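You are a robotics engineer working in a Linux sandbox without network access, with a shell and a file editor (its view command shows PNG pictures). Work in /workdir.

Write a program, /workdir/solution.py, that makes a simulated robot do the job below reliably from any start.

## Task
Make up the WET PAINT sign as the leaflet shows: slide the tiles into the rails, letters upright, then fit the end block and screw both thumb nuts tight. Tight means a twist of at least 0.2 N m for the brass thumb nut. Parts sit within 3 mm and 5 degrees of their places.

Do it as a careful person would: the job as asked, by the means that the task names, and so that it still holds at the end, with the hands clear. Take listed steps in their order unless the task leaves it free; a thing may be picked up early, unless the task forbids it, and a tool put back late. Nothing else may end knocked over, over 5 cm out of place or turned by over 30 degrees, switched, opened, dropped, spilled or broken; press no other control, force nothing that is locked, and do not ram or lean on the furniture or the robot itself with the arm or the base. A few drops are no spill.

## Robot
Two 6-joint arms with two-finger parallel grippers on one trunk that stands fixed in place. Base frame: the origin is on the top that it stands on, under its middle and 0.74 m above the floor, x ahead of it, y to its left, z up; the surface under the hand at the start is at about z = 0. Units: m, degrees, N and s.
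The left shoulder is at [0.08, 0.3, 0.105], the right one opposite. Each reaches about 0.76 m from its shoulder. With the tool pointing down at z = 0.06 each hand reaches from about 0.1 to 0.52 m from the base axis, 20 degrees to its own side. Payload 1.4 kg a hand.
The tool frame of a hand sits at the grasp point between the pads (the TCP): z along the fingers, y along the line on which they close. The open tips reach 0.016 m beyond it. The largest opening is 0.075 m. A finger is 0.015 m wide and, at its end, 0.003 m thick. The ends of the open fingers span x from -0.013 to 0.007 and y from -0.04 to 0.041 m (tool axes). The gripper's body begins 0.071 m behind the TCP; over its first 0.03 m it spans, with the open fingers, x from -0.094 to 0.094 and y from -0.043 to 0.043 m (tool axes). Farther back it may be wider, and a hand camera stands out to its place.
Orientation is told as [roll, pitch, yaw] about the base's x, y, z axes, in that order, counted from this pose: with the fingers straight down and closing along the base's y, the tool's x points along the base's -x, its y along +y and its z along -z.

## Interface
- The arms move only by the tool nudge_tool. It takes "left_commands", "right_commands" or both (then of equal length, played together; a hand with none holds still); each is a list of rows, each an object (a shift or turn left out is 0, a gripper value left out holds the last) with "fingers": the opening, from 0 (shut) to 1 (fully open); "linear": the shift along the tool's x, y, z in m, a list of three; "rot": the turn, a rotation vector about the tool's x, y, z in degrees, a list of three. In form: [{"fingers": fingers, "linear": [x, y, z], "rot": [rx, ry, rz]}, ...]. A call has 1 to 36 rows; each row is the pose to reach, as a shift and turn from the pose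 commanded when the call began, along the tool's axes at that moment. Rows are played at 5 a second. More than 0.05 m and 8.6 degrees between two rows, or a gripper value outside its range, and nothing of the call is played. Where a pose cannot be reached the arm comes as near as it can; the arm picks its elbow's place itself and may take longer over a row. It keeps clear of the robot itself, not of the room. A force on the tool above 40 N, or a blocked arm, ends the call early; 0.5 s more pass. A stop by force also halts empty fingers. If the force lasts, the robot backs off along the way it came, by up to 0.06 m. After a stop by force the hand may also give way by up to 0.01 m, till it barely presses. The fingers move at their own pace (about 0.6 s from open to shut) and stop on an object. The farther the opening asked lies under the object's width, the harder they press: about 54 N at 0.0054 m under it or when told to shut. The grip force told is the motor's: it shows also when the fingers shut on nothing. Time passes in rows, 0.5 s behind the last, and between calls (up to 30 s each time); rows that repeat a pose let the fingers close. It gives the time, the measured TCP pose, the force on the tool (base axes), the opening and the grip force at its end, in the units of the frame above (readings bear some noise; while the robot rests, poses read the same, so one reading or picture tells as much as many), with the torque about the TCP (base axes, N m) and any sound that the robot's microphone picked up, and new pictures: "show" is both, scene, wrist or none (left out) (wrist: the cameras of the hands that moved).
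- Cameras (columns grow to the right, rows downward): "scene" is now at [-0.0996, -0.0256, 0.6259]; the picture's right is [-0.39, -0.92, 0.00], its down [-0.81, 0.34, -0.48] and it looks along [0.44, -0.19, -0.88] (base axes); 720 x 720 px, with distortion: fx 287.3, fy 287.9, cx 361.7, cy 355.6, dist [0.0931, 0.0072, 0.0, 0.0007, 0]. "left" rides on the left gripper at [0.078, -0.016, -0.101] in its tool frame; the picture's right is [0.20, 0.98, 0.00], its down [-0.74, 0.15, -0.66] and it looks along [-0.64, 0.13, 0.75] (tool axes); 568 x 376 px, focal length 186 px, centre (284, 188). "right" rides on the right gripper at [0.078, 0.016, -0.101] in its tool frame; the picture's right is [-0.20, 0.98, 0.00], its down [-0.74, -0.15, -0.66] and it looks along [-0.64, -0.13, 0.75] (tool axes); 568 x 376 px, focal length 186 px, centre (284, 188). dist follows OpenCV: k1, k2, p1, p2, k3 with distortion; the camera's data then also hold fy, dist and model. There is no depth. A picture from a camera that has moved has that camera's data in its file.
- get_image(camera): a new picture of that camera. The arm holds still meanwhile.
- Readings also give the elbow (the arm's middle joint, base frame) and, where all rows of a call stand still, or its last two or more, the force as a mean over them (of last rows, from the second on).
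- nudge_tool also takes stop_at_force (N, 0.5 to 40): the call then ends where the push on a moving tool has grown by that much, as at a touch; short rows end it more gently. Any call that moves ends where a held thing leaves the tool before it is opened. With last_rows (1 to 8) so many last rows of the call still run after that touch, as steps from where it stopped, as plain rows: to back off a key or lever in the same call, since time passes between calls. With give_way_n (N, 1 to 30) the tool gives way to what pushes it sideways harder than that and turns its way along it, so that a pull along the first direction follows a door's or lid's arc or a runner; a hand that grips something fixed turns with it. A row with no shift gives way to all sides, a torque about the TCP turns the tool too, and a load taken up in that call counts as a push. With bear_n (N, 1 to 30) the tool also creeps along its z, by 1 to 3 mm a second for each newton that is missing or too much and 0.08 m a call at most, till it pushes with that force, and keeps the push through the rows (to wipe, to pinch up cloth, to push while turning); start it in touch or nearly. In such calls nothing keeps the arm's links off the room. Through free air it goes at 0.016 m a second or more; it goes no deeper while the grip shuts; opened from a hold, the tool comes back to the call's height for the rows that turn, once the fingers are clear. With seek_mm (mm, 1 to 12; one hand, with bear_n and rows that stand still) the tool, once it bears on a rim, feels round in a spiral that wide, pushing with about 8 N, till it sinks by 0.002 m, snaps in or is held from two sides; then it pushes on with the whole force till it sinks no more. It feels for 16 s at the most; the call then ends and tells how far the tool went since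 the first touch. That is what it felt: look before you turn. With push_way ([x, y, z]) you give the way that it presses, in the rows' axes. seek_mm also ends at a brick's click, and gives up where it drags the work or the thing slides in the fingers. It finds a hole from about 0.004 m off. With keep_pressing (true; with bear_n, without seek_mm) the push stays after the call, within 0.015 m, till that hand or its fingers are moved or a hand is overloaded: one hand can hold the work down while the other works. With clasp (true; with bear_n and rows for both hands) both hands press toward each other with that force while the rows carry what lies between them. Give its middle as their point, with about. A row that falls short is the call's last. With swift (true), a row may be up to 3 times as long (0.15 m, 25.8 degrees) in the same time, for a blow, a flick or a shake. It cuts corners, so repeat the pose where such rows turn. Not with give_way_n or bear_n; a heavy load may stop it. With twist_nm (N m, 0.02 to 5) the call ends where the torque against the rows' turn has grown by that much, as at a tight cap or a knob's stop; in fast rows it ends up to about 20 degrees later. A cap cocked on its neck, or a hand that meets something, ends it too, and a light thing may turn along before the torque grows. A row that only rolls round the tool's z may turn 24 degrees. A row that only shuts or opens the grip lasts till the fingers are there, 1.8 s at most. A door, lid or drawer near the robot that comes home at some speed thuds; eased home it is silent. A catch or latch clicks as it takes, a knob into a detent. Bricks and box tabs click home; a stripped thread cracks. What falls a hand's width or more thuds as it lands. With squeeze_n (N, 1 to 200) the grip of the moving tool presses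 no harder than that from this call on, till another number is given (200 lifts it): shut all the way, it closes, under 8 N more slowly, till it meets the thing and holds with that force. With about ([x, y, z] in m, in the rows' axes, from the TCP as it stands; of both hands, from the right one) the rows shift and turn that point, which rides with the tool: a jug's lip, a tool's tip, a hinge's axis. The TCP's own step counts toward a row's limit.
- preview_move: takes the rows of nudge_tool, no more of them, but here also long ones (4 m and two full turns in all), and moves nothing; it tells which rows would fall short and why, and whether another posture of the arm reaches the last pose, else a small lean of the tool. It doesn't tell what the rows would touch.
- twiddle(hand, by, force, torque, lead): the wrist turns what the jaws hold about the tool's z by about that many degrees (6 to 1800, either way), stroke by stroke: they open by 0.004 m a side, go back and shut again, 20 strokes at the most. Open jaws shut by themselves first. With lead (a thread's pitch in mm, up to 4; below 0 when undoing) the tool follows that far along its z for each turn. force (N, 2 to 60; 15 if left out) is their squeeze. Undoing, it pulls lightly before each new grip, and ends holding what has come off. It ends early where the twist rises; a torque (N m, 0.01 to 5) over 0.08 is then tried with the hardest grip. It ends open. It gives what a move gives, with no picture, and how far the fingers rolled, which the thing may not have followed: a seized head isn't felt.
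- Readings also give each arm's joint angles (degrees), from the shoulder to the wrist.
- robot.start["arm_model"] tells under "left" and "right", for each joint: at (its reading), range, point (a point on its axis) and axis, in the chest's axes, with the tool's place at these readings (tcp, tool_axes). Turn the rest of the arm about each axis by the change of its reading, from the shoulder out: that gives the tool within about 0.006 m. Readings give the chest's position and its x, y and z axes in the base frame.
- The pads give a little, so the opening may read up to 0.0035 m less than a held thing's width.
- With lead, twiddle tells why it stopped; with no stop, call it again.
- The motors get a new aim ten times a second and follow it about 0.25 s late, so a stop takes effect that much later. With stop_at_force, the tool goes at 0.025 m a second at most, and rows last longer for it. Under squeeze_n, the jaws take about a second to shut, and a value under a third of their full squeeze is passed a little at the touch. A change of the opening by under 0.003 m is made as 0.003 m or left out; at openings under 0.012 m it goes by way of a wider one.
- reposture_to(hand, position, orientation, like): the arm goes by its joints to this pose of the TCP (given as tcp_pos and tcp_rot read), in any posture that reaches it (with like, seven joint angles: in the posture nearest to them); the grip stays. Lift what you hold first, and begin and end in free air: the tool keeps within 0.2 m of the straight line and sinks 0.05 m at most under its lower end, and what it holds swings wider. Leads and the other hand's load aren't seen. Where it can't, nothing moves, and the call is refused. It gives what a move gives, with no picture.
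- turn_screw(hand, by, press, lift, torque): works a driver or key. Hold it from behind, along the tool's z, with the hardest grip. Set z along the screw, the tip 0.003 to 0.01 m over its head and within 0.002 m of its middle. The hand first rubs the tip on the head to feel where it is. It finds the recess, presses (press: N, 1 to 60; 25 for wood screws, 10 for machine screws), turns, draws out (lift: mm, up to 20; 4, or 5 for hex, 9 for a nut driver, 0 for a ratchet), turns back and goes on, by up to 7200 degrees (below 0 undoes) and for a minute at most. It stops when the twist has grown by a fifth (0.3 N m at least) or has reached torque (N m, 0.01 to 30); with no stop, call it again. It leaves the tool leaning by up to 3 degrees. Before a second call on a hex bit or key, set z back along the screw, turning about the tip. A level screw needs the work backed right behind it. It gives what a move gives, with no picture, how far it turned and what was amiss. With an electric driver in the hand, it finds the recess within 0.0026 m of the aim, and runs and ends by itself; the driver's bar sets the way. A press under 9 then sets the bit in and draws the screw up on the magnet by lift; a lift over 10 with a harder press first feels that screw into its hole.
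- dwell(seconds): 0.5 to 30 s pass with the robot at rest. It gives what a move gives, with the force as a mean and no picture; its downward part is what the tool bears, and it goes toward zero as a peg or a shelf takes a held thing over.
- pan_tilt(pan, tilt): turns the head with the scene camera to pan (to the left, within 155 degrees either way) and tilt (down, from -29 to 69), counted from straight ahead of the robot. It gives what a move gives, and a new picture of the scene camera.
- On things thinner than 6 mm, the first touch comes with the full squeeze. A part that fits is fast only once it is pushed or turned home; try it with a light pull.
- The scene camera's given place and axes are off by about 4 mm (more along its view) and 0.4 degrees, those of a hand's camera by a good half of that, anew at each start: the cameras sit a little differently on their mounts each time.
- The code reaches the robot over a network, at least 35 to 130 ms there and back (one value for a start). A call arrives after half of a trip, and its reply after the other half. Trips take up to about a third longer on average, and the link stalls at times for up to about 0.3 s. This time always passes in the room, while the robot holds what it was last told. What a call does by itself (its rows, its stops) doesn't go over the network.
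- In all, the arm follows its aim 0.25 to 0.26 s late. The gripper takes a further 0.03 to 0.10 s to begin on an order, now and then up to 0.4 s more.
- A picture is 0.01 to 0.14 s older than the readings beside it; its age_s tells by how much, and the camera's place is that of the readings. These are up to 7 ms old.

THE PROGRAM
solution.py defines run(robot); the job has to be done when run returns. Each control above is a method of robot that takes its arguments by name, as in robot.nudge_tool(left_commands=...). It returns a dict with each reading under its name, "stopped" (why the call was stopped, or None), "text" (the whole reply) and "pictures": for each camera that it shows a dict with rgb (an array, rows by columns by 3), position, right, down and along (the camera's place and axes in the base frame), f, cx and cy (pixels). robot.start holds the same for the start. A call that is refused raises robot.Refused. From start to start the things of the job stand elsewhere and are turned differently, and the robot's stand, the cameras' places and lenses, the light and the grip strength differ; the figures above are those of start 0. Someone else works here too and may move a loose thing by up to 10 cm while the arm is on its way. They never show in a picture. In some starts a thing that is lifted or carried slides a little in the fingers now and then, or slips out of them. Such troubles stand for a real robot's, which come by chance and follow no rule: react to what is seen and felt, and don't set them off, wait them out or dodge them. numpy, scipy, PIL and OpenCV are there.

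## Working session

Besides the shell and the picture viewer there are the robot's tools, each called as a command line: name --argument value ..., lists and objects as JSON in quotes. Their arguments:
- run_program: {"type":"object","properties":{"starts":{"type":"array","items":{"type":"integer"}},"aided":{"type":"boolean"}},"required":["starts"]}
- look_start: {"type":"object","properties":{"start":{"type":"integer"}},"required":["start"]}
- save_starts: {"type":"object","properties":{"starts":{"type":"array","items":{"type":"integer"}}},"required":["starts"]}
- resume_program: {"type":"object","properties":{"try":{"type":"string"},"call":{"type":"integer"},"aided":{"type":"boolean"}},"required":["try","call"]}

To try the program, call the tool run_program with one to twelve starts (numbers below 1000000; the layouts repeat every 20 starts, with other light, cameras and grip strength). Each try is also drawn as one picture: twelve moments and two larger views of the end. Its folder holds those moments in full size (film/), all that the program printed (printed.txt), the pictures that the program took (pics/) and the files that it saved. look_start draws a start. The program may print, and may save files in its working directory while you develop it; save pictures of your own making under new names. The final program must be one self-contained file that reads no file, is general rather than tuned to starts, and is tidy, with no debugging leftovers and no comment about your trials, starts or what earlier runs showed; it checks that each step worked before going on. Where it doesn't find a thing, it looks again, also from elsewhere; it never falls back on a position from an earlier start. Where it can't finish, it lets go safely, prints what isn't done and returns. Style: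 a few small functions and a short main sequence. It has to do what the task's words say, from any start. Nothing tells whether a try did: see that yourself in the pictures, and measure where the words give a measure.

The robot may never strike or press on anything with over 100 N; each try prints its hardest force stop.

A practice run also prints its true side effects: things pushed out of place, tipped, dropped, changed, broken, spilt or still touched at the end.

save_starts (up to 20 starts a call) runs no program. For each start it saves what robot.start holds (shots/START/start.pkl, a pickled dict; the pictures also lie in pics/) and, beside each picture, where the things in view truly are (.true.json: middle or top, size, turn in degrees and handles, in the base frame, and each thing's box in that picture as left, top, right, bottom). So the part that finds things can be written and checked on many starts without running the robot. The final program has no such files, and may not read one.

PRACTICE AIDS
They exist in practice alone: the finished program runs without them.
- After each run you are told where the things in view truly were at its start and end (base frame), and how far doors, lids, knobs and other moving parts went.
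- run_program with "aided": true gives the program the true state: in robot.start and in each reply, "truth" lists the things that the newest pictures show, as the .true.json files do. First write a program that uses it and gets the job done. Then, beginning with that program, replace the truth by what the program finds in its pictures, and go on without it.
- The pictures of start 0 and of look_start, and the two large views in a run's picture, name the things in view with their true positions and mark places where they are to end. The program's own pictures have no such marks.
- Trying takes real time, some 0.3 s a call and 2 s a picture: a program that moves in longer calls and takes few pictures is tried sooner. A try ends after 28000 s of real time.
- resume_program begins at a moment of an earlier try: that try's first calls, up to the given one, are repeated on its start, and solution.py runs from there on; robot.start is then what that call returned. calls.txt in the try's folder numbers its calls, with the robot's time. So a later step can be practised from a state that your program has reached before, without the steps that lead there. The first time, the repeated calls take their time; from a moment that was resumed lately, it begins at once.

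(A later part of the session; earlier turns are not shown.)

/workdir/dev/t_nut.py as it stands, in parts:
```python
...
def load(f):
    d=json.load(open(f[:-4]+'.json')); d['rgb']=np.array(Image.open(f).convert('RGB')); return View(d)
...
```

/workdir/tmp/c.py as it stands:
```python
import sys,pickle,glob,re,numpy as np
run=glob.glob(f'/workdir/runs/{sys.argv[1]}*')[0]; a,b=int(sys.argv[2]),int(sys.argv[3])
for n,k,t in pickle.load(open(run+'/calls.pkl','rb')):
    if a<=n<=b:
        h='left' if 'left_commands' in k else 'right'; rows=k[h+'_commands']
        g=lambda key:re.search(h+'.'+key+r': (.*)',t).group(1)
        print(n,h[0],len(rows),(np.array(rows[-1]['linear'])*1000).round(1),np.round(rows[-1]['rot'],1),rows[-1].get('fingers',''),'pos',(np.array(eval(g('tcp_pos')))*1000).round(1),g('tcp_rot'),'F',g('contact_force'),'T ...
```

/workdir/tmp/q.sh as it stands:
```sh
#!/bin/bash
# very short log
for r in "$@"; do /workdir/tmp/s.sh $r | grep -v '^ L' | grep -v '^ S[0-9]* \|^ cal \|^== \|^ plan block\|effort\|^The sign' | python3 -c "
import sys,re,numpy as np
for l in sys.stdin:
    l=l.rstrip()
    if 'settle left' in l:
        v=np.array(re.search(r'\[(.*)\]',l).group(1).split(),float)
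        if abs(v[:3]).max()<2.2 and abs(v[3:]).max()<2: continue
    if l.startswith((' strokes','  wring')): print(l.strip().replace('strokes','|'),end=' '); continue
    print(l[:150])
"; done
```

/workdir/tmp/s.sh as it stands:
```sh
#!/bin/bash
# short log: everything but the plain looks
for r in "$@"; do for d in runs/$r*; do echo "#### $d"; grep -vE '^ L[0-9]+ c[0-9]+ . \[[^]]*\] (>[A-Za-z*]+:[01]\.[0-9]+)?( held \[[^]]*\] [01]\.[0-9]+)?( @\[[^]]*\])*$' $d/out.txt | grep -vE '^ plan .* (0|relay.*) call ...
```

run_program --starts '[105,106,110,111,113,114,115,119,129,132]'

```text
start 105: the program ran to its end; ended at 1486 s after 803 calls; force stops 0; side effects: none; picture: runs/034_start105/film.png
truly, at the start (base frame, m): railed sign board middle [0.32, -0.156, 0.019], turned -94.0 degrees; diamond tile middle [0.423, 0.16, 0.011], turned -88.0 degrees; letter w tile middle [0.469, -0.461, 0.011], turned -87.0 degrees; letter e tile middle [0.334, 0.247, 0.011], turned -88.0 degrees; letter t tile middle [0.251, 0.153, 0.011], turned -88.0 degrees; diamond tile middle [0.387, -0.54, 0.011], turned -87.0 degrees; letter p tile middle [0.248, 0.243, 0.011], turned -88.0 degrees; letter a tile middle [0.473, -0.535, 0.011], turned -87.0 degrees; letter i tile middle [0.419, 0.25, 0.011], turned -88.0 degrees; letter n tile middle [0.337, 0.157, 0.011], turned -88.0 degrees; letter t tile middle [0.383, -0.465, 0.011], turned -87.0 degrees; end block middle [0.42, -0.615, 0.01], turned -87.0 degrees; brass thumb nut middle [0.302, -0.492, 0.011], turned 51.0 degrees; brass thumb nut middle [0.307, -0.357, 0.007], turned -93.0 degrees; tile tray middle [0.335, 0.202, 0.007], turned -88.0 degrees; end block tray middle [0.387, -0.543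, 0.007], turned -87.0 degrees
truly, at the end (base frame, m): railed sign board middle [0.321, -0.157, 0.019], turned -93.0 degrees; diamond tile middle [0.352, -0.246, 0.021], turned -94.0 degrees; letter w tile middle [0.36, -0.115, 0.021], turned -93.0 degrees; letter e tile middle [0.357, -0.159, 0.021], turned -93.0 degrees; letter t tile middle [0.28, -0.242, 0.021], turned -94.0 degrees; diamond tile middle [0.362, -0.071, 0.021], turned -93.0 degrees; letter p tile middle [0.291, -0.067, 0.021], turned -93.0 degrees; letter a tile middle [0.288, -0.11, 0.021], turned -94.0 degrees; letter i tile middle [0.286, -0.154, 0.021], turned -93.0 degrees; letter n tile middle [0.283, -0.198, 0.021], turned -93.0 degrees; letter t tile middle [0.355, -0.203, 0.021], turned -94.0 degrees; end block middle [0.312, -0.294, 0.02], turned -93.0 degrees; brass thumb nut middle [0.239, -0.289, 0.033], turned 104.0 degrees; brass thumb nut middle [0.387, -0.298, 0.033], turned -40.0 degrees; orange t-shirt middle [0.297, -0.79, 0.035], its own corners (two of the hem, then the upper outer ends) [[0.216, -0.785, 0.002], [0.292, -0.767, 0.001], [0.313, -0.888, 0.001], [0.236, -0.717, 0.003]], the middle of its top edge [0.389, -0.843, 0.002], 17% lying open; end block tray middle [0.387, -0.543, 0.007], turned -87.0 degrees

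start 106: the program ran to its end; ended at 1685 s after 901 calls; force stops 0; side effects: none; picture: runs/034_start106/film.png
truly, at the start (base frame, m): railed sign board middle [0.333, -0.097, 0.019], turned -81.0 degrees; diamond tile middle [0.449, 0.19, 0.011], turned -100.0 degrees; letter w tile middle [0.484, -0.4, 0.011], turned -89.0 degrees; letter e tile middle [0.38, 0.294, 0.011], turned -100.0 degrees; letter t tile middle [0.28, 0.221, 0.011], turned -100.0 degrees; diamond tile middle [0.399, -0.477, 0.011], turned -89.0 degrees; letter p tile middle [0.296, 0.309, 0.011], turned -100.0 degrees; letter a tile middle [0.485, -0.475, 0.011], turned -89.0 degrees; letter i tile middle [0.465, 0.279, 0.011], turned -100.0 degrees; letter n tile middle [0.364, 0.205, 0.011], turned -100.0 degrees; letter t tile middle [0.398, -0.402, 0.011], turned -89.0 degrees; end block middle [0.431, -0.553, 0.01], turned -89.0 degrees; brass thumb nut middle [0.233, -0.313, 0.007], turned 47.0 degrees; brass thumb nut middle [0.286, -0.418, 0.011], turned 158.0 degrees; tile tray middle [0.372, 0.25, 0.007], turned -100.0 degrees; end block tray middle [0.399, -0.48, 0.007], turned -89.0 degrees
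truly, at the end (base frame, m): railed sign board middle [0.335, -0.097, 0.019], turned -80.0 degrees; diamond tile middle [0.385, -0.177, 0.021], turned -81.0 degrees; letter w tile middle [0.363, -0.046, 0.021], turned -81.0 degrees; letter e tile middle [0.37, -0.09, 0.021], turned -81.0 degrees; letter t tile middle [0.314, -0.189, 0.021], turned -80.0 degrees; diamond tile middle [0.355, -0.003, 0.021], turned -81.0 degrees; letter p tile middle [0.285, -0.015, 0.021], turned -80.0 degrees; letter a tile middle [0.292, -0.058, 0.021], turned -80.0 degrees; letter i tile middle [0.299, -0.102, 0.021], turned -80.0 degrees; letter n tile middle [0.307, -0.145, 0.021], turned -80.0 degrees; letter t tile middle [0.378, -0.133, 0.021], turned -81.0 degrees; end block middle [0.358, -0.232, 0.02], turned -80.0 degrees; brass thumb nut middle [0.43, -0.219, 0.033], turned 111.0 degrees; brass thumb nut middle [0.285, -0.244, 0.033], turned -135.0 degrees; orange t-shirt middle [0.297, -0.74, 0.035], its own corners (two of the hem, then the upper outer ends) [[0.216, -0.735, 0.002], [0.292, -0.717, 0.001], [0.313, -0.838, 0.001], [0.236, -0.667, 0.003]], the middle of its top edge [0.389, -0.793, 0.002], 17% lying open; end block tray middle [0.399, -0.48, 0.007], turned -89.0 degrees

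start 110: the program ran to its end; ended at 1679 s after 889 calls; force stops 0; side effects: none; picture: runs/034_start110/film.png
truly, at the start (base frame, m): railed sign board middle [0.261, 0.027, 0.019], turned -21.0 degrees; diamond tile middle [0.424, 0.315, 0.011], turned -87.0 degrees; letter w tile middle [0.429, -0.275, 0.011], turned -90.0 degrees; letter e tile middle [0.333, 0.4, 0.011], turned -87.0 degrees; letter t tile middle [0.252, 0.305, 0.011], turned -87.0 degrees; diamond tile middle [0.343, -0.35, 0.011], turned -90.0 degrees; letter p tile middle [0.247, 0.395, 0.011], turned -87.0 degrees; letter a tile middle [0.429, -0.35, 0.011], turned -90.0 degrees; letter i tile middle [0.419, 0.405, 0.011], turned -87.0 degrees; letter n tile middle [0.338, 0.31, 0.011], turned -87.0 degrees; letter t tile middle [0.343, -0.275, 0.011], turned -90.0 degrees; end block middle [0.372, -0.427, 0.01], turned -90.0 degrees; brass thumb nut middle [0.152, -0.161, 0.007], turned -83.0 degrees; brass thumb nut middle [0.189, -0.243, 0.007], turned 166.0 degrees; tile tray middle [0.335, 0.355, 0.007], turned -87.0 degrees; end block tray middle [0.343, -0.353, 0.007], turned -90.0 degrees
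truly, at the end (base frame, m): railed sign board middle [0.262, 0.029, 0.019], turned -20.0 degrees; diamond tile middle [0.356, 0.033, 0.021], turned -20.0 degrees; letter w tile middle [0.232, 0.078, 0.021], turned -20.0 degrees; letter e tile middle [0.273, 0.063, 0.021], turned -20.0 degrees; letter t tile middle [0.331, -0.034, 0.021], turned -19.0 degrees; diamond tile middle [0.19, 0.093, 0.021], turned -20.0 degrees; letter p tile middle [0.166, 0.026, 0.021], turned -19.0 degrees; letter a tile middle [0.207, 0.011, 0.021], turned -19.0 degrees; letter i tile middle [0.249, -0.004, 0.021], turned -19.0 degrees; letter n tile middle [0.29, -0.019, 0.021], turned -19.0 degrees; letter t tile middle [0.314, 0.048, 0.021], turned -20.0 degrees; end block middle [0.39, -0.017, 0.02], turned -20.0 degrees; brass thumb nut middle [0.415, 0.052, 0.033], turned -165.0 degrees; brass thumb nut middle [0.364, -0.087, 0.033], turned -133.0 degrees; orange t-shirt middle [0.297, -0.64, 0.035], its own corners (two of the hem, then the upper outer ends) [[0.216, -0.635, 0.002], [0.292, -0.617, 0.001], [0.313, -0.738, 0.001], [0.236, -0.567, 0.003]], the middle of its top edge [0.389, -0.693, 0.002], 17% lying open; tile tray middle [0.335, 0.355, 0.007], turned -87.0 degrees

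start 111: the program ran to its end; ended at 1853 s after 984 calls; force stops 0; side effects: none; picture: runs/034_start111/film.png
truly, at the start (base frame, m): railed sign board middle [0.304, -0.133, 0.019], turned -105.0 degrees; diamond tile middle [0.443, 0.147, 0.011], turned -94.0 degrees; letter w tile middle [0.414, -0.374, 0.011], turned -84.0 degrees; letter e tile middle [0.363, 0.243, 0.011], turned -94.0 degrees; letter t tile middle [0.272, 0.159, 0.011], turned -94.0 degrees; diamond tile middle [0.337, -0.459, 0.011], turned -84.0 degrees; letter p tile middle [0.278, 0.249, 0.011], turned -94.0 degrees; letter a tile middle [0.422, -0.449, 0.011], turned -84.0 degrees; letter i tile middle [0.449, 0.237, 0.011], turned -94.0 degrees; letter n tile middle [0.358, 0.153, 0.011], turned -94.0 degrees; letter t tile middle [0.329, -0.384, 0.011], turned -84.0 degrees; end block middle [0.376, -0.532, 0.01], turned -84.0 degrees; brass thumb nut middle [0.234, -0.379, 0.011], turned 81.0 degrees; tile tray middle [0.361, 0.198, 0.007], turned -94.0 degrees; end block tray middle [0.337, -0.462, 0.007], turned -84.0 degrees; wet paint sign leaflet middle [0.631, -0.107, 0.133], turned -90.0 degrees
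truly, at the end (base frame, m): railed sign board middle [0.307, -0.137, 0.019], turned -104.0 degrees; diamond tile middle [0.321, -0.231, 0.021], turned -104.0 degrees; letter w tile middle [0.352, -0.102, 0.021], turned -104.0 degrees; letter e tile middle [0.342, -0.145, 0.021], turned -104.0 degrees; letter t tile middle [0.251, -0.214, 0.021], turned -104.0 degrees; diamond tile middle [0.363, -0.059, 0.021], turned -104.0 degrees; letter p tile middle [0.293, -0.043, 0.021], turned -104.0 degrees; letter a tile middle [0.283, -0.085, 0.021], turned -104.0 degrees; letter i tile middle [0.272, -0.128, 0.021], turned -104.0 degrees; letter n tile middle [0.262, -0.171, 0.021], turned -104.0 degrees; letter t tile middle [0.332, -0.188, 0.021], turned -104.0 degrees; end block middle [0.275, -0.271, 0.02], turned -103.0 degrees; brass thumb nut middle [0.347, -0.288, 0.033], turned 124.0 degrees; brass thumb nut middle [0.203, -0.253, 0.033], turned -63.0 degrees; orange t-shirt middle [0.297, -0.74, 0.035], its own corners (two of the hem, then the upper outer ends) [[0.216, -0.735, 0.002], [0.292, -0.717, 0.001], [0.313, -0.838, 0.001], [0.236, -0.667, 0.003]], the middle of its top edge [0.389, -0.793, 0.002], 17% lying open; end block tray middle [0.337, -0.462, 0.007], turned -84.0 degrees

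start 113: the program ran to its end; ended at 1613 s after 867 calls; force stops 0; side effects: none; picture: runs/034_start113/film.png
truly, at the start (base frame, m): railed sign board middle [0.352, -0.094, 0.019], turned -88.0 degrees; diamond tile middle [0.452, 0.188, 0.011], turned -92.0 degrees; letter w tile middle [0.449, -0.359, 0.011], turned -98.0 degrees; letter e tile middle [0.369, 0.281, 0.011], turned -92.0 degrees; letter t tile middle [0.28, 0.194, 0.011], turned -92.0 degrees; diamond tile middle [0.353, -0.421, 0.011], turned -98.0 degrees; letter p tile middle [0.283, 0.284, 0.011], turned -92.0 degrees; letter a tile middle [0.439, -0.433, 0.011], turned -98.0 degrees; letter i tile middle [0.455, 0.278, 0.011], turned -92.0 degrees; letter n tile middle [0.366, 0.191, 0.011], turned -92.0 degrees; letter t tile middle [0.364, -0.347, 0.011], turned -98.0 degrees; end block middle [0.372, -0.502, 0.01], turned -98.0 degrees; brass thumb nut middle [0.191, -0.237, 0.007], turned 44.0 degrees; brass thumb nut middle [0.264, -0.411, 0.011], turned 82.0 degrees; tile tray middle [0.368, 0.236, 0.007], turned -92.0 degrees; end block tray middle [0.353, -0.424, 0.007], turned -98.0 degrees
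truly, at the end (base frame, m): railed sign board middle [0.353, -0.094, 0.019], turned -88.0 degrees; diamond tile middle [0.392, -0.18, 0.021], turned -88.0 degrees; letter w tile middle [0.387, -0.048, 0.021], turned -88.0 degrees; letter e tile middle [0.389, -0.092, 0.021], turned -88.0 degrees; letter t tile middle [0.32, -0.183, 0.021], turned -88.0 degrees; diamond tile middle [0.385, -0.004, 0.021], turned -88.0 degrees; letter p tile middle [0.314, -0.007, 0.021], turned -88.0 degrees; letter a tile middle [0.315, -0.051, 0.021], turned -88.0 degrees; letter i tile middle [0.317, -0.095, 0.021], turned -88.0 degrees; letter n tile middle [0.318, -0.139, 0.021], turned -88.0 degrees; letter t tile middle [0.39, -0.136, 0.021], turned -88.0 degrees; end block middle [0.358, -0.231, 0.02], turned -88.0 degrees; brass thumb nut middle [0.432, -0.228, 0.033], turned -139.0 degrees; brass thumb nut middle [0.284, -0.233, 0.033], turned 138.0 degrees; orange t-shirt middle [0.297, -0.74, 0.035], its own corners (two of the hem, then the upper outer ends) [[0.216, -0.735, 0.002], [0.292, -0.717, 0.001], [0.313, -0.838, 0.001], [0.236, -0.667, 0.003]], the middle of its top edge [0.389, -0.793, 0.002], 17% lying open; end block tray middle [0.353, -0.424, 0.007], turned -98.0 degrees

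start 114: the program ran to its end; ended at 1441 s after 767 calls; force stops 0; side effects: none; picture: runs/034_start114/film.png
truly, at the start (base frame, m): railed sign board middle [0.351, -0.187, 0.019], turned -91.0 degrees; diamond tile middle [0.41, 0.138, 0.011], turned -82.0 degrees; letter w tile middle [0.466, -0.439, 0.011], turned -84.0 degrees; letter e tile middle [0.313, 0.216, 0.011], turned -82.0 degrees; letter t tile middle [0.239, 0.116, 0.011], turned -82.0 degrees; diamond tile middle [0.389, -0.523, 0.011], turned -84.0 degrees; letter p tile middle [0.227, 0.205, 0.011], turned -82.0 degrees; letter a tile middle [0.474, -0.513, 0.011], turned -84.0 degrees; letter i tile middle [0.398, 0.228, 0.011], turned -82.0 degrees; letter n tile middle [0.324, 0.127, 0.011], turned -82.0 degrees; letter t tile middle [0.381, -0.448, 0.011], turned -84.0 degrees; end block middle [0.427, -0.596, 0.01], turned -84.0 degrees; brass thumb nut middle [0.165, -0.391, 0.007], turned 167.0 degrees; brass thumb nut middle [0.226, -0.319, 0.007], turned -19.0 degrees; tile tray middle [0.318, 0.172, 0.007], turned -82.0 degrees; end block tray middle [0.389, -0.526, 0.007], turned -84.0 degrees
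truly, at the end (base frame, m): railed sign board middle [0.35, -0.187, 0.019], turned -91.0 degrees; diamond tile middle [0.384, -0.275, 0.021], turned -91.0 degrees; letter w tile middle [0.387, -0.143, 0.021], turned -91.0 degrees; letter e tile middle [0.386, -0.187, 0.021], turned -91.0 degrees; letter t tile middle [0.312, -0.274, 0.021], turned -91.0 degrees; diamond tile middle [0.388, -0.099, 0.021], turned -91.0 degrees; letter p tile middle [0.316, -0.098, 0.021], turned -91.0 degrees; letter a tile middle [0.315, -0.142, 0.021], turned -91.0 degrees; letter i tile middle [0.314, -0.186, 0.021], turned -91.0 degrees; letter n tile middle [0.313, -0.23, 0.021], turned -91.0 degrees; letter t tile middle [0.385, -0.231, 0.021], turned -91.0 degrees; end block middle [0.348, -0.324, 0.02], turned -91.0 degrees; brass thumb nut middle [0.273, -0.322, 0.033], turned -142.0 degrees; brass thumb nut middle [0.421, -0.325, 0.033], turned 33.0 degrees; orange t-shirt middle [0.297, -0.79, 0.035], its own corners (two of the hem, then the upper outer ends) [[0.216, -0.785, 0.002], [0.292, -0.767, 0.001], [0.313, -0.888, 0.001], [0.236, -0.717, 0.003]], the middle of its top edge [0.389, -0.843, 0.002], 17% lying open; end block tray middle [0.389, -0.526, 0.007], turned -84.0 degrees

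start 115: the program ran to its end; ended at 1602 s after 869 calls; force stops 0; side effects: none; picture: runs/034_start115/film.png
truly, at the start (base frame, m): railed sign board middle [0.361, -0.089, 0.019], turned -93.0 degrees; diamond tile middle [0.398, 0.186, 0.011], turned -101.0 degrees; letter w tile middle [0.472, -0.393, 0.011], turned -85.0 degrees; letter e tile middle [0.331, 0.291, 0.011], turned -101.0 degrees; letter t tile middle [0.229, 0.22, 0.011], turned -101.0 degrees; diamond tile middle [0.393, -0.475, 0.011], turned -85.0 degrees; letter p tile middle [0.247, 0.308, 0.011], turned -101.0 degrees; letter a tile middle [0.479, -0.468, 0.011], turned -85.0 degrees; letter i tile middle [0.416, 0.274, 0.011], turned -101.0 degrees; letter n tile middle [0.313, 0.203, 0.011], turned -101.0 degrees; letter t tile middle [0.386, -0.4, 0.011], turned -85.0 degrees; end block middle [0.429, -0.549, 0.01], turned -85.0 degrees; brass thumb nut middle [0.159, -0.239, 0.007], turned 120.0 degrees; tile tray middle [0.322, 0.247, 0.007], turned -101.0 degrees; end block tray middle [0.393, -0.478, 0.007], turned -85.0 degrees; orange t-shirt middle [0.297, -0.74, 0.035], its own corners (two of the hem, then the upper outer ends) [[0.216, -0.735, 0.002], [0.292, -0.717, 0.001], [0.313, -0.838, 0.001], [0.236, -0.667, 0.003]], the middle of its top edge [0.389, -0.793, 0.002], 17% lying open
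truly, at the end (base frame, m): railed sign board middle [0.362, -0.089, 0.019], turned -93.0 degrees; diamond tile middle [0.394, -0.178, 0.021], turned -93.0 degrees; letter w tile middle [0.401, -0.046, 0.021], turned -93.0 degrees; letter e tile middle [0.398, -0.09, 0.021], turned -93.0 degrees; letter t tile middle [0.321, -0.174, 0.021], turned -93.0 degrees; diamond tile middle [0.403, -0.002, 0.021], turned -93.0 degrees; letter p tile middle [0.331, 0.002, 0.021], turned -93.0 degrees; letter a tile middle [0.329, -0.042, 0.021], turned -93.0 degrees; letter i tile middle [0.326, -0.086, 0.021], turned -93.0 degrees; letter n tile middle [0.324, -0.13, 0.021], turned -93.0 degrees; letter t tile middle [0.396, -0.134, 0.021], turned -93.0 degrees; end block middle [0.355, -0.226, 0.02], turned -93.0 degrees; brass thumb nut middle [0.429, -0.229, 0.033], turned 155.0 degrees; brass thumb nut middle [0.281, -0.221, 0.033], turned 135.0 degrees; orange t-shirt middle [0.297, -0.74, 0.035], its own corners (two of the hem, then the upper outer ends) [[0.216, -0.735, 0.002], [0.292, -0.717, 0.001], [0.313, -0.838, 0.001], [0.236, -0.667, 0.003]], the middle of its top edge [0.389, -0.793, 0.002], 17% lying open; end block tray middle [0.393, -0.478, 0.007], turned -85.0 degrees

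start 119: the program ran to its end; ended at 1608 s after 835 calls; force stops 0; side effects: none; picture: runs/034_start119/film.png
truly, at the start (base frame, m): railed sign board middle [0.263, -0.023, 0.019], turned -27.0 degrees; diamond tile middle [0.437, 0.287, 0.011], turned -101.0 degrees; letter w tile middle [0.439, -0.3, 0.011], turned -90.0 degrees; letter e tile middle [0.371, 0.393, 0.011], turned -101.0 degrees; letter t tile middle [0.268, 0.322, 0.011], turned -101.0 degrees; diamond tile middle [0.352, -0.374, 0.011], turned -90.0 degrees; letter p tile middle [0.286, 0.41, 0.011], turned -101.0 degrees; letter a tile middle [0.438, -0.375, 0.011], turned -90.0 degrees; letter i tile middle [0.455, 0.376, 0.011], turned -101.0 degrees; letter n tile middle [0.353, 0.305, 0.011], turned -101.0 degrees; letter t tile middle [0.353, -0.299, 0.011], turned -90.0 degrees; end block middle [0.381, -0.451, 0.01], turned -90.0 degrees; brass thumb nut middle [0.247, -0.224, 0.007], turned 31.0 degrees; brass thumb nut middle [0.247, -0.317, 0.011], turned 1.0 degrees; tile tray middle [0.362, 0.349, 0.007], turned -101.0 degrees; end block tray middle [0.352, -0.377, 0.007], turned -90.0 degrees
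truly, at the end (base frame, m): railed sign board middle [0.264, -0.022, 0.019], turned -26.0 degrees; diamond tile middle [0.358, -0.029, 0.021], turned -26.0 degrees; letter w tile middle [0.239, 0.03, 0.021], turned -26.0 degrees; letter e tile middle [0.279, 0.01, 0.021], turned -26.0 degrees; letter t tile middle [0.326, -0.093, 0.021], turned -26.0 degrees; diamond tile middle [0.2, 0.05, 0.021], turned -26.0 degrees; letter p tile middle [0.168, -0.015, 0.021], turned -26.0 degrees; letter a tile middle [0.208, -0.035, 0.021], turned -26.0 degrees; letter i tile middle [0.247, -0.054, 0.021], turned -26.0 degrees; letter n tile middle [0.287, -0.074, 0.021], turned -26.0 degrees; letter t tile middle [0.318, -0.009, 0.021], turned -26.0 degrees; end block middle [0.386, -0.082, 0.02], turned -26.0 degrees; brass thumb nut middle [0.419, -0.016, 0.033], turned -56.0 degrees; brass thumb nut middle [0.354, -0.149, 0.033], turned 65.0 degrees; orange t-shirt middle [0.297, -0.64, 0.035], its own corners (two of the hem, then the upper outer ends) [[0.216, -0.635, 0.002], [0.292, -0.617, 0.001], [0.313, -0.738, 0.001], [0.236, -0.567, 0.003]], the middle of its top edge [0.389, -0.693, 0.002], 17% lying open; end block tray middle [0.352, -0.377, 0.007], turned -90.0 degrees

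start 129: the program ran to its end; ended at 1944 s after 1051 calls; force stops 0; side effects: none; picture: runs/034_start129/film.png
truly, at the start (base frame, m): railed sign board middle [0.279, 0.121, 0.019], turned -5.0 degrees; diamond tile middle [0.437, 0.405, 0.011], turned -81.0 degrees; letter w tile middle [0.465, -0.187, 0.011], turned -85.0 degrees; letter e tile middle [0.338, 0.481, 0.011], turned -81.0 degrees; letter t tile middle [0.267, 0.379, 0.011], turned -81.0 degrees; diamond tile middle [0.386, -0.269, 0.011], turned -85.0 degrees; letter p tile middle [0.253, 0.467, 0.011], turned -81.0 degrees; letter a tile middle [0.471, -0.262, 0.011], turned -85.0 degrees; letter i tile middle [0.423, 0.494, 0.011], turned -81.0 degrees; letter n tile middle [0.352, 0.392, 0.011], turned -81.0 degrees; letter t tile middle [0.38, -0.194, 0.011], turned -85.0 degrees; end block middle [0.421, -0.343, 0.01], turned -85.0 degrees; brass thumb nut middle [0.267, -0.191, 0.011], turned -125.0 degrees; brass thumb nut middle [0.12, -0.132, 0.007], turned -35.0 degrees; end block tray middle [0.386, -0.272, 0.007], turned -85.0 degrees; tile tray middle [0.345, 0.436, 0.007], turned -81.0 degrees
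truly, at the end (base frame, m): railed sign board middle [0.276, 0.121, 0.019], turned -5.0 degrees; diamond tile middle [0.191, 0.164, 0.021], turned -5.0 degrees; letter w tile middle [0.235, 0.16, 0.021], turned -5.0 degrees; letter e tile middle [0.279, 0.157, 0.021], turned -5.0 degrees; letter t tile middle [0.361, 0.078, 0.021], turned -5.0 degrees; diamond tile middle [0.366, 0.149, 0.021], turned -5.0 degrees; letter p tile middle [0.185, 0.093, 0.021], turned -5.0 degrees; letter a tile middle [0.229, 0.089, 0.021], turned -5.0 degrees; letter i tile middle [0.273, 0.085, 0.021], turned -5.0 degrees; letter n tile middle [0.316, 0.081, 0.021], turned -5.0 degrees; letter t tile middle [0.322, 0.153, 0.021], turned -5.0 degrees; end block middle [0.412, 0.109, 0.02], turned -5.0 degrees; brass thumb nut middle [0.418, 0.183, 0.033], turned 13.0 degrees; brass thumb nut middle [0.406, 0.036, 0.033], turned -15.0 degrees; orange t-shirt middle [0.297, -0.54, 0.035], its own corners (two of the hem, then the upper outer ends) [[0.216, -0.535, 0.002], [0.292, -0.517, 0.001], [0.313, -0.638, 0.001], [0.236, -0.467, 0.003]], the middle of its top edge [0.389, -0.593, 0.002], 17% lying open; tile tray middle [0.345, 0.436, 0.007], turned -81.0 degrees

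start 132: the program ran to its end; ended at 1460 s after 777 calls; force stops 0; side effects: none; picture: runs/034_start132/film.png
truly, at the start (base frame, m): railed sign board middle [0.357, -0.235, 0.019], turned -114.0 degrees; diamond tile middle [0.447, 0.086, 0.011], turned -96.0 degrees; letter w tile middle [0.442, -0.481, 0.011], turned -91.0 degrees; letter e tile middle [0.371, 0.185, 0.011], turned -96.0 degrees; letter t tile middle [0.276, 0.105, 0.011], turned -96.0 degrees; diamond tile middle [0.355, -0.555, 0.011], turned -91.0 degrees; letter p tile middle [0.286, 0.195, 0.011], turned -96.0 degrees; letter a tile middle [0.441, -0.556, 0.011], turned -91.0 degrees; letter i tile middle [0.457, 0.175, 0.011], turned -96.0 degrees; letter n tile middle [0.361, 0.096, 0.011], turned -96.0 degrees; letter t tile middle [0.356, -0.48, 0.011], turned -91.0 degrees; end block middle [0.384, -0.632, 0.01], turned -91.0 degrees; brass thumb nut middle [0.289, -0.488, 0.011], turned 160.0 degrees; brass thumb nut middle [0.107, -0.448, 0.007], turned 60.0 degrees; end block tray middle [0.355, -0.558, 0.007], turned -91.0 degrees; tile tray middle [0.366, 0.14, 0.007], turned -96.0 degrees
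truly, at the end (base frame, m): railed sign board middle [0.358, -0.237, 0.019], turned -114.0 degrees; diamond tile middle [0.357, -0.331, 0.021], turned -114.0 degrees; letter w tile middle [0.41, -0.21, 0.021], turned -114.0 degrees; letter e tile middle [0.392, -0.25, 0.021], turned -114.0 degrees; letter t tile middle [0.29, -0.302, 0.021], turned -114.0 degrees; diamond tile middle [0.427, -0.17, 0.021], turned -114.0 degrees; letter p tile middle [0.361, -0.141, 0.021], turned -114.0 degrees; letter a tile middle [0.344, -0.181, 0.021], turned -114.0 degrees; letter i tile middle [0.326, -0.221, 0.021], turned -114.0 degrees; letter n tile middle [0.308, -0.262, 0.021], turned -114.0 degrees; letter t tile middle [0.374, -0.291, 0.021], turned -114.0 degrees; end block middle [0.303, -0.362, 0.02], turned -114.0 degrees; brass thumb nut middle [0.371, -0.391, 0.033], turned -167.0 degrees; brass thumb nut middle [0.236, -0.332, 0.033], turned 85.0 degrees; end block tray middle [0.355, -0.558, 0.007], turned -91.0 degrees; orange t-shirt middle [0.297, -0.84, 0.035], its own corners (two of the hem, then the upper outer ends) [[0.216, -0.835, 0.002], [0.292, -0.817, 0.001], [0.313, -0.938, 0.001], [0.236, -0.767, 0.003]], the middle of its top edge [0.389, -0.893, 0.002], 17% lying open
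```

```bash
cd /workdir; rm -rf src_v4 && cp -r src src_v4; sed -i 's/| grep -v .^ S\[0-9\]/| grep -v "^ plan .* calls [0-9]\\{1,2\\}$" &/' tmp/q.sh; tmp/q.sh 034
```

```text
#### runs/034_start105
| right lean 0 [180. -18.] wring 0.48 wring 0.54 | right lean 0 [180. -18.] wring 0.42 wring 0.53 END t=1486 calls 803 real 1542
#### runs/034_start106
tile 3 of *WET*: the E has been moved
   settle left [ 0.1  2.2 -0.1  0.3 -0.2 -0. ] 2
   settle left [-0.5  0.6 -4.4 -0.1  0.1  0. ] 5
| right lean 0 [195.  -3.] wring 0.50 wring 0.47 | right lean 0 [180. -18.] wring 0.51 wring 0.52 END t=1685 calls 901 real 1691
#### runs/034_start110
   settle left [-0.5 -0.3 -2.8  0.1 -0.  -0.1] 5
   settle left [ 0.8 -1.  -3.3 -0.   0.2 -0.1] 5
| left lean 8 [  75. -123.] wring 0.50 wring 0.51    settle left [-0.8 -0.8 -5.7  0.  -0.2  0.1] 5
| right lean 0 [150. -48.] wring 0.55 wring 0.50 END t=1679 calls 889 real 1669
#### runs/034_start111
| right lean 0 [210.  12.] wring 0.46 wring 0.51 | right lean 0 [225.  27.]    !! call 709 ["right hand out of reach, : row 16 (row 16: the robot's body; short by 0.001 m and 4.0 degrees)", 'stopped in row 17 (right hand): the
   !! call 712 ["right hand out of reach, : row 1 (row 1: the robot's body; short by 0.0 m and 3.0 degrees)"]
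   !! call 713 ["right hand out of reach, : row 1 (row 1: the robot's body; short by 0.0 m and 3.0 degrees)"]
   !! call 714 ["right hand out of reach, : row 1 (row 1: the robot's body; short by 0.0 m and 3.0 degrees)"]
   !! call 715 ["right hand out of reach, : row 1 (row 1: the robot's body; short by 0.0 m and 3.0 degrees)"]
   !! call 716 ["right hand out of reach, : row 1 (row 1: the robot's body; short by 0.0 m and 3.0 degrees)"]
   !! call 717 ["right hand out of reach, : row 1 (row 1: the robot's body; short by 0.0 m and 3.0 degrees)"]
   !! call 718 ["right hand out of reach, : row 1 (row 1: the robot's body; short by 0.0 m and 3.0 degrees)"]
   !! call 719 ["right hand out of reach, : row 1 (row 1: the robot's body; short by 0.0 m and 3.0 degrees)"]
   !! call 720 ["right hand out of reach, : row 1 (row 1: the robot's body; short by 0.0 m and 3.0 degrees)"]
   !! call 721 ["right hand out of reach, : row 1 (row 1: the robot's body; short by 0.001 m and 3.0 degrees)"]
   !! call 722 ["right hand out of reach, : row 1 (row 1: the robot's body; short by 0.0 m and 3.0 degrees)"]
   !! call 723 ["right hand out of reach, : row 1 (row 1: the robot's body; short by 0.001 m and 3.0 degrees)"]
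wring 0.39    settle left [ 0.3  0.8 -0.   0.  -0.3  4.5] 4
   !! call 733 ["right hand out of reach, : row 15 (row 15: the robot's body; short by 0.0 m and 8.0 degrees)", 'stopped in row 15 (right hand): the t
   !! call 736 ["right hand out of reach, : row 1 (row 1: the robot's body; short by 0.0 m and 3.0 degrees)"]
   !! call 737 ["right hand out of reach, : row 1 (row 1: the robot's body; short by 0.0 m and 3.0 degrees)"]
   !! call 738 ["right hand out of reach, : row 1 (row 1: the robot's body; short by 0.001 m and 3.0 degrees)"]
   !! call 739 ["right hand out of reach, : row 1 (row 1: the robot's body; short by 0.0 m and 3.0 degrees)"]
   !! call 740 ["right hand out of reach, : row 1 (row 1: the robot's body; short by 0.0 m and 3.0 degrees)"]
   !! call 741 ["right hand out of reach, : row 1 (row 1: the robot's body; short by 0.0 m and 3.0 degrees)"]
   !! call 742 ["right hand out of reach, : row 1 (row 1: the robot's body; short by 0.001 m and 3.0 degrees)"]
   !! call 743 ["right hand out of reach, : row 1 (row 1: the robot's body; short by 0.001 m and 3.0 degrees)"]
   !! call 744 ["right hand out of reach, : row 1 (row 1: the robot's body; short by 0.0 m and 3.0 degrees)"]
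   !! call 745 ["right hand out of reach, : row 1 (row 1: the robot's body; short by 0.0 m and 3.0 degrees)"]
   !! call 746 ["right hand out of reach, : row 1 (row 1: the robot's body; short by 0.0 m and 3.0 degrees)"]
   !! call 747 ["right hand out of reach, : row 1 (row 1: the robot's body; short by 0.0 m and 3.0 degrees)"]
wring 0.46 a thumb nut: the nut is tight but not down
| right lean 0 [225.  27.]    !! call 772 ["right hand out of reach, : row 15 (row 15: the robot's body; short by 0.0 m and 7.0 degrees)", 'stopped in row 15 (right hand): the t
   !! call 775 ["right hand out of reach, : row 1 (row 1: the robot's body; short by 0.0 m and 3.0 degrees)"]
   !! call 776 ["right hand out of reach, : row 1 (row 1: the robot's body; short by 0.001 m and 3.0 degrees)"]
wring 0.51    settle left [ 1.6  1.1  1.6  0.1 -0.8  8.3] 4
a thumb nut: row 1 steps farther than a row can; nothing moved
| right lean 0 [225.  27.]    !! call 803 ["right hand out of reach, : row 15 (row 15: the robot's body; short by 0.001 m and 6.0 degrees)", 'stopped in row 15 (right hand): the
   !! call 806 ["right hand out of reach, : row 1 (row 1: the robot's body; short by 0.0 m and 3.0 degrees)"]
wring 0.55    settle left [-1.1  1.3  0.5 -0.4 -0.5  8. ] 4
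   !! call 816 ["right hand out of reach, : row 13 (row 13: the robot's body; short by 0.001 m and 6.0 degrees)", 'stopped in row 14 (right hand): the
   !! call 818 ["right hand out of reach, : row 1 (row 1: the robot's body; short by 0.0 m and 3.0 degrees)"]
   !! call 819 ["right hand out of reach, : row 1 (row 1: the robot's body; short by 0.0 m and 3.0 degrees)"]
   !! call 820 ["right hand out of reach, : row 1 (row 1: the robot's body; short by 0.0 m and 3.0 degrees)"]
   !! call 821 ["right hand out of reach, : row 1 (row 1: the robot's body; short by 0.0 m and 3.0 degrees)"]
   !! call 822 ["right hand out of reach, : row 1 (row 1: the robot's body; short by 0.0 m and 3.0 degrees)"]
   !! call 823 ["right hand out of reach, : row 1 (row 1: the robot's body; short by 0.001 m and 3.0 degrees)"]
   !! call 824 ["right hand out of reach, : row 1 (row 1: the robot's body; short by 0.0 m and 3.0 degrees)"]
   !! call 825 ["right hand out of reach, : row 1 (row 1: the robot's body; short by 0.0 m and 3.0 degrees)"]
   !! call 826 ["right hand out of reach, : row 1 (row 1: the robot's body; short by 0.0 m and 3.0 degrees)"]
   !! call 827 ["right hand out of reach, : row 1 (row 1: the robot's body; short by 0.0 m and 3.0 degrees)"]
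   !! call 828 ["right hand out of reach, : row 1 (row 1: the robot's body; short by 0.0 m and 3.0 degrees)"]
   !! call 829 ["right hand out of reach, : row 1 (row 1: the robot's body; short by 0.0 m and 3.0 degrees)"]
   !! call 830 ["right hand out of reach, : row 1 (row 1: the robot's body; short by 0.0 m and 3.0 degrees)"]
wring 0.19    !! call 836 ["right hand out of reach, : row 15 (row 15: the robot's body; short by 0.001 m and 7.0 degrees)", 'stopped in row 16 (right hand): the
   !! call 838 ["right hand out of reach, : row 1 (row 1: the robot's body; short by 0.0 m and 3.0 degrees)"]
   !! call 839 ["right hand out of reach, : row 1 (row 1: the robot's body; short by 0.0 m and 3.0 degrees)"]
   !! call 841 ["right hand out of reach, : row 1 (row 1: the robot's body; short by 0.0 m and 3.0 degrees)"]
   !! call 842 ["right hand out of reach, : row 1 (row 1: the robot's body; short by 0.0 m and 3.0 degrees)"]
   !! call 843 ["right hand out of reach, : row 1 (row 1: the robot's body; short by 0.0 m and 3.0 degrees)"]
   !! call 844 ["right hand out of reach, : row 1 (row 1: the robot's body; short by 0.0 m and 3.0 degrees)"]
   !! call 845 ["right hand out of reach, : row 1 (row 1: the robot's body; short by 0.0 m and 3.0 degrees)"]
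   !! call 846 ["right hand out of reach, : row 1 (row 1: the robot's body; short by 0.0 m and 3.0 degrees)"]
   !! call 847 ["right hand out of reach, : row 1 (row 1: the robot's body; short by 0.0 m and 3.0 degrees)"]
   !! call 848 ["right hand out of reach, : row 1 (row 1: the robot's body; short by 0.0 m and 3.0 degrees)"]
   !! call 849 ["right hand out of reach, : row 1 (row 1: the robot's body; short by 0.0 m and 3.0 degrees)"]
   !! call 850 ["right hand out of reach, : row 1 (row 1: the robot's body; short by 0.0 m and 3.0 degrees)"]
wring 0.38 a thumb nut: the nut is tight but not down
| right lean 8 [240.  42.] wring 0.47 wring 0.45 END t=1853 calls 983 real 1845
#### runs/034_start113
   settle left [ 0.7  0.4  2.2  0.1 -0.5  0.1] 5
| right lean 0 [195.  -3.] wring 0.45 wring 0.47 | right lean 0 [195.  -3.] wring 0.48 wring 0.53 END t=1613 calls 867 real 1656
#### runs/034_start114
   settle left [-0.1 -0.2 -4.4 -0.  -0.1 -0.1] 5
| right lean 0 [180. -18.] wring 0.54 wring 0.54 | right lean 0 [180. -18.] wring 0.51 wring 0.61 END t=1441 calls 767 real 1552
#### runs/034_start115
   settle left [-0.8 -0.3 -4.9  0.   0.2 -0.2] 5
| right lean 0 [195.  -3.] wring 0.50 wring 0.54    settle left [ 0.   0.2 -5.9 -0.   0.2  0. ] 5
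| right lean 0 [210.  12.] wring 0.70 wring 0.53 END t=1602 calls 869 real 1689
#### runs/034_start119
   settle left [-4.9  0.4 -2.4 -0.   0.2 -0.1] 2
   settle left [-0.5 -0.6 -5.2 -0.  -0.1 -0. ] 5
| right lean 8 [120. -40.]    settle left [-0.7 -1.1 -4.6 -0.3  0.5  0. ] 4
a thumb nut: the right hand does not get to its place
| right lean 8 [120. -40.] wring 0.54    settle left [ 0.9  0.4  2.2  0.1 -0.2 -0. ] 4
wring 0.51    settle left [-0.7  0.1 -4.8 -0.2  0.  -0.1] 5
| right lean 0 [150. -48.] wring 0.25 wring 0.54 wring 0.51 END t=1608 calls 835 real 1653
#### runs/034_start129
tile 2 of *WET*: the W is not where it was
tile 4 of *WET*: the T sits badly in the hand
   settle left [-2.6  0.1  0.2 -0.1  0.6  0.1] 2
| left lean 0 [  75. -123.] wring 0.51    !! call 783 ['stopped in row 3 (left hand): the held thing left the tool; the commanded pose is now the measured one']
a thumb nut: stopped in row 3 (left hand): the held thing left the tool; the commanded pose is now the measured one
| left lean 0 [  90. -108.] wring 0.44 wring 0.47 | left lean 0 [  75. -123.] wring 0.51    !! call 987 ['stopped in row 3 (left hand): the held thing left the tool; the commanded pose is now the measured one']
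a thumb nut: stopped in row 3 (left hand): the held thing left the tool; the commanded pose is now the measured one
| left lean 0 [  60. -138.] wring 0.42 wring 0.43 END t=1944 calls 1051 real 1840
#### runs/034_start132
| right lean 0 [195.  -3.] wring 0.53 wring 0.51    settle left [-0.4  0.2 -5.5  0.   0.1 -0. ] 5
| right lean 0 [195.  -3.] wring 0.53 wring 0.57 END t=1460 calls 777 real 1599
```

```bash
cd /workdir && python3 tmp/c.py 034_start111 704 735 | cut -c1-160 | awk 'NR<13 || NR>19'; python3 - <<'E'
import pickle
for n,k,t in pickle.load(open('/workdir/runs/034_start111/calls.pkl','rb')):
    if n in (709,): print('\n'.join(l for l in t.split('\n') if 'left' not in l))
E
python3 tmp/c.py 034_start129 772 783 | cut -c1-160
```

```text
705 r 36 [-2.8 -7.1  5.8] [   5.    -0.  -144.6] 0.56 pos [ 200.2 -257.3   70.9] [3.1, 1.6, 117.3] F [0.7, 1.9, 1.3] T [0.03, -0.04, -0.05] 0.0422
707 r 2 [-0.4 -1.6 17.5] [-0.1  0.  -0. ]  pos [ 199.1 -257.5   54.5] [3.3, 1.7, 117.5] F [0.4, -0.4, 0.1] T [-0.01, 0.04, 0.01] 0.0422
708 r 1 [ 0.  0. -0.] [ 0.  0. -0.] 0.0 pos [ 199.6 -257.3   54. ] [3.2, 1.8, 117.5] F [-0.3, -1.1, 2.7] T [0.13, 0.04, 0.08] 0.0255
709 r 36 [-4.3 -2.2  2.1] [ -3.3   1.6 197.9]  pos [ 198.2 -252.9   54.7] [0.1, 3.7, 36.9] F [0.7, 1.0, 0.7] T [-0.52, 0.3, -0.08] 0.0255
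710 r 4 [-0.  0. -0.] [-0.2 -0.   3. ]  pos [ 198.2 -253.1   54.8] [0.2, 3.9, 35.9] F [-1.5, 1.3, 0.4] T [-0.19, 0.13, 0.25] 0.0255
711 r 4 [0. 0. 0.] [-0.2 -0.   3. ]  pos [ 198.4 -253.2   54.7] [0.3, 3.9, 35.1] F [0.9, 1.2, 0.0] T [-0.22, 0.41, 0.37] 0.0255
712 r 4 [ 0. -0. -0.] [-0.2 -0.   3. ]  pos [ 198.4 -253.2   54.7] [0.3, 3.9, 35.0] F [0.9, 1.3, 0.6] T [-0.12, 0.45, 0.39] 0.0255
713 r 4 [-0.  0.  0.] [-0.2 -0.   3. ]  pos [ 198.4 -253.2   54.7] [0.3, 3.9, 35.0] F [1.2, 1.0, 0.8] T [-0.01, 0.49, 0.37] 0.0255
714 r 4 [-0.  0.  0.] [-0.2 -0.   3. ]  pos [ 198.4 -253.2   54.7] [0.3, 3.9, 35.0] F [1.7, -0.1, 0.3] T [0.0, 0.51, 0.36] 0.0255
715 r 4 [-0.  0.  0.] [-0.2 -0.   3. ]  pos [ 198.4 -253.2   54.7] [0.3, 3.9, 35.0] F [1.4, 0.5, 0.2] T [0.02, 0.54, 0.36] 0.0255
716 r 4 [-0.  0.  0.] [-0.2 -0.   3. ]  pos [ 198.4 -253.2   54.7] [0.3, 3.9, 35.0] F [1.6, 0.2, -0.3] T [0.05, 0.52, 0.36] 0.0255
717 r 4 [-0.  0.  0.] [-0.2 -0.   3. ]  pos [ 198.4 -253.2   54.7] [0.3, 3.9, 35.0] F [1.8, 1.1, 0.1] T [0.07, 0.52, 0.38] 0.0255
725 r 15 [ 2.7 -4.7  1.6] [  1.5   1.  -82.3]  pos [ 199.5 -257.8   53.4] [3.1, 1.9, 114.5] F [1.8, -0.9, -2.6] T [0.0, -0.09, 0.09] 0.0426
727 r 1 [-0.4  0.3 -0.2] [-0.   0.  -0.3]  pos [ 199.4 -257.4   53.2] [3.1, 1.9, 114.6] F [1.1, 0.6, -0.8] T [0.0, 0.0, -0.01] 0.0426
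728 r 1 [ 0.4  1.3 -0.1] [-0.4 -0.2  0.6]  pos [ 198.7 -258.8   53.1] [3.2, 1.8, 114.2] F [0.5, -0.4, -0.3] T [0.01, -0.04, -0.03] 0.0426
729 r 1 [-0.4  0.1 -0.3] [-0.3 -0.1  0.4]  pos [ 196.6 -259.4   53.2] [3.9, 2.2, 113.7] F [-0.9, -2.1, -1.9] T [0.04, 0.02, 0.04] 0.0426
730 r 1 [-0.  -1.8 -0.4] [ 0.3 -0.4  0.5]  pos [ 197.5 -258.3   53.5] [3.9, 1.9, 113.5] F [-1.5, 0.4, -1.0] T [-0.02, -0.01, 0.02] 0.0426
731 r 1 [ 0.5 -0.7  0. ] [ 0.3 -0.1  0.2]  pos [ 198.1 -259.    53.7] [3.7, 1.9, 113.2] F [0.9, -0.2, -0.7] T [0.01, -0.01, 0.0] 0.0426
732 r 1 [ 0. -0.  0.] [-0. -0.  0.] 0.0 pos [ 199.7 -258.3   53.7] [3.4, 1.7, 113.4] F [1.1, 0.4, 0.9] T [-0.1, -0.01, 0.02] 0.0258
733 r 35 [-4.8 -1.   2.9] [ -2.    1.3 196.2]  pos [ 198.7 -253.4   54.2] [0.0, 3.7, 39.7] F [-3.8, -1.1, 0.2] T [-0.03, -0.22, 0.05] 0.0258
734 r 4 [-0.  0.  0.] [-0.2  0.   3. ]  pos [ 198.5 -253.9   54.3] [0.0, 3.8, 38.5] F [0.0, 0.8, 0.0] T [-0.19, 0.21, 0.22] 0.0258
735 r 4 [ 0. -0.  0.] [-0.2 -0.   3. ]  pos [ 198.6 -253.9   54.3] [0.2, 3.7, 38.0] F [-0.2, 1.2, 0.4] T [-0.18, 0.35, 0.46] 0.0258
time: 1283.2
right_tcp_pos: [0.1982, -0.2529, 0.0547]
right_tcp_rot: [0.1, 3.7, 36.9]
right_contact_force: [0.7, 1.0, 0.7]
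right_wrist_torque: [-0.52, 0.3, -0.08]
right_grip_width: 0.0255
right_grip_force: 54.0
right_joint angles: [23.6, -12.8, 0.0, 132.8, 63.6, 90.7, -13.3]
right_elbow: [0.0249, -0.3151, 0.362]
right hand out of reach, approached as far as the arm can: row 16 (row 16: the arm would meet the robot's body; short by 0.001 m and 4.0 degrees)
right joints allow a turn about the tool's z of: [0.0, -110.0]
chest position: [-0.0001, -0.0001, 0.1049]
chest axes: [[1.0, 0.0, 0.0], [0.0, 1.0, 0.0], [0.0, 0.0, 1.0]]
head pan, tilt: [0.0, 61.9]
stopped in row 17 (right hand): the torque grew by the amount asked; the commanded pose is now the measured one
772 l 1 [ 0. -0.  0.] [ 0. -0. -0.] 0.0 pos [421.8 185.6  48.9] [-4.5, -1.7, 71.2] F [1.1, 0.3, 1.3] T [-0.02, 0.15, -0.01] 0.0257
773 l 36 [ 8.3 -2.4 -2. ] [  0.9   0.5 197.9]  pos [423.2 186.2  48.9] [-3.9, -2.3, 64.5] F [4.4, -1.7, 1.6] T [0.23, 0.17, -0.19] 0.0251
774 l 4 [-0. -0.  0.] [0.1 0.2 3. ]  pos [422.9 186.1  48.6] [-3.9, -2.3, 64.0] F [-2.0, -0.3, -0.2] T [0.04, 0.01, 0.22] 0.0251
775 l 4 [0. 0. 0.] [0.1 0.2 3. ]  pos [423.1 186.6  48.6] [-3.9, -2.4, 62.0] F [-0.9, -0.9, -0.6] T [0.19, 0.45, 0.32] 0.0251
776 l 4 [ 0.  0. -0.] [0.1 0.2 3. ]  pos [423.4 186.5  48.4] [-4.0, -2.5, 59.5] F [-1.5, 0.2, -0.5] T [-0.05, 0.07, 0.46] 0.0251
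777 l 4 [ 0.  0. -0.] [0.1 0.2 3. ]  pos [423.9 186.9  48.2] [-3.9, -2.3, 56.4] F [-0.3, -0.9, 0.1] T [0.06, 0.29, 0.38] 0.0251
778 l 4 [ 0. -0.  0.] [0.1 0.2 3. ]  pos [424.3 187.2  48. ] [-3.9, -2.4, 53.7] F [-0.1, -0.1, -0.4] T [0.19, 0.41, 0.33] 0.0251
779 l 4 [ 0. -0.  0.] [0.1 0.2 3. ]  pos [425.5 187.8  48. ] [-4.5, -3.1, 48.2] F [0.0, 0.2, -0.7] T [0.12, 0.19, 0.02] 0.0244
780 l 4 [ 0. -0.  0.] [0.1 0.2 3. ]  pos [426.7 187.9  48.1] [-4.4, -3.4, 45.6] F [0.8, 0.1, 0.6] T [0.11, 0.21, 0.1] 0.0241
781 l 4 [ 0. -0.  0.] [0.1 0.2 3. ]  pos [427.1 188.1  48. ] [-4.2, -3.4, 43.0] F [0.8, 0.3, -0.1] T [0.22, 0.29, 0.17] 0.0238
782 l 4 [0. 0. 0.] [0.1 0.2 3. ]  pos [427.6 188.3  47.8] [-4.1, -3.3, 40.5] F [-0.4, 1.1, 0.0] T [0.11, 0.1, 0.24] 0.0238
783 l 4 [-0. -0.  0.] [0.1 0.2 3. ]  pos [437.3 195.5  48.4] [-4.3, -6.3, 36.4] F [0.9, -0.1, 0.1] T [0.05, -0.06, 0.04] 0.0
```

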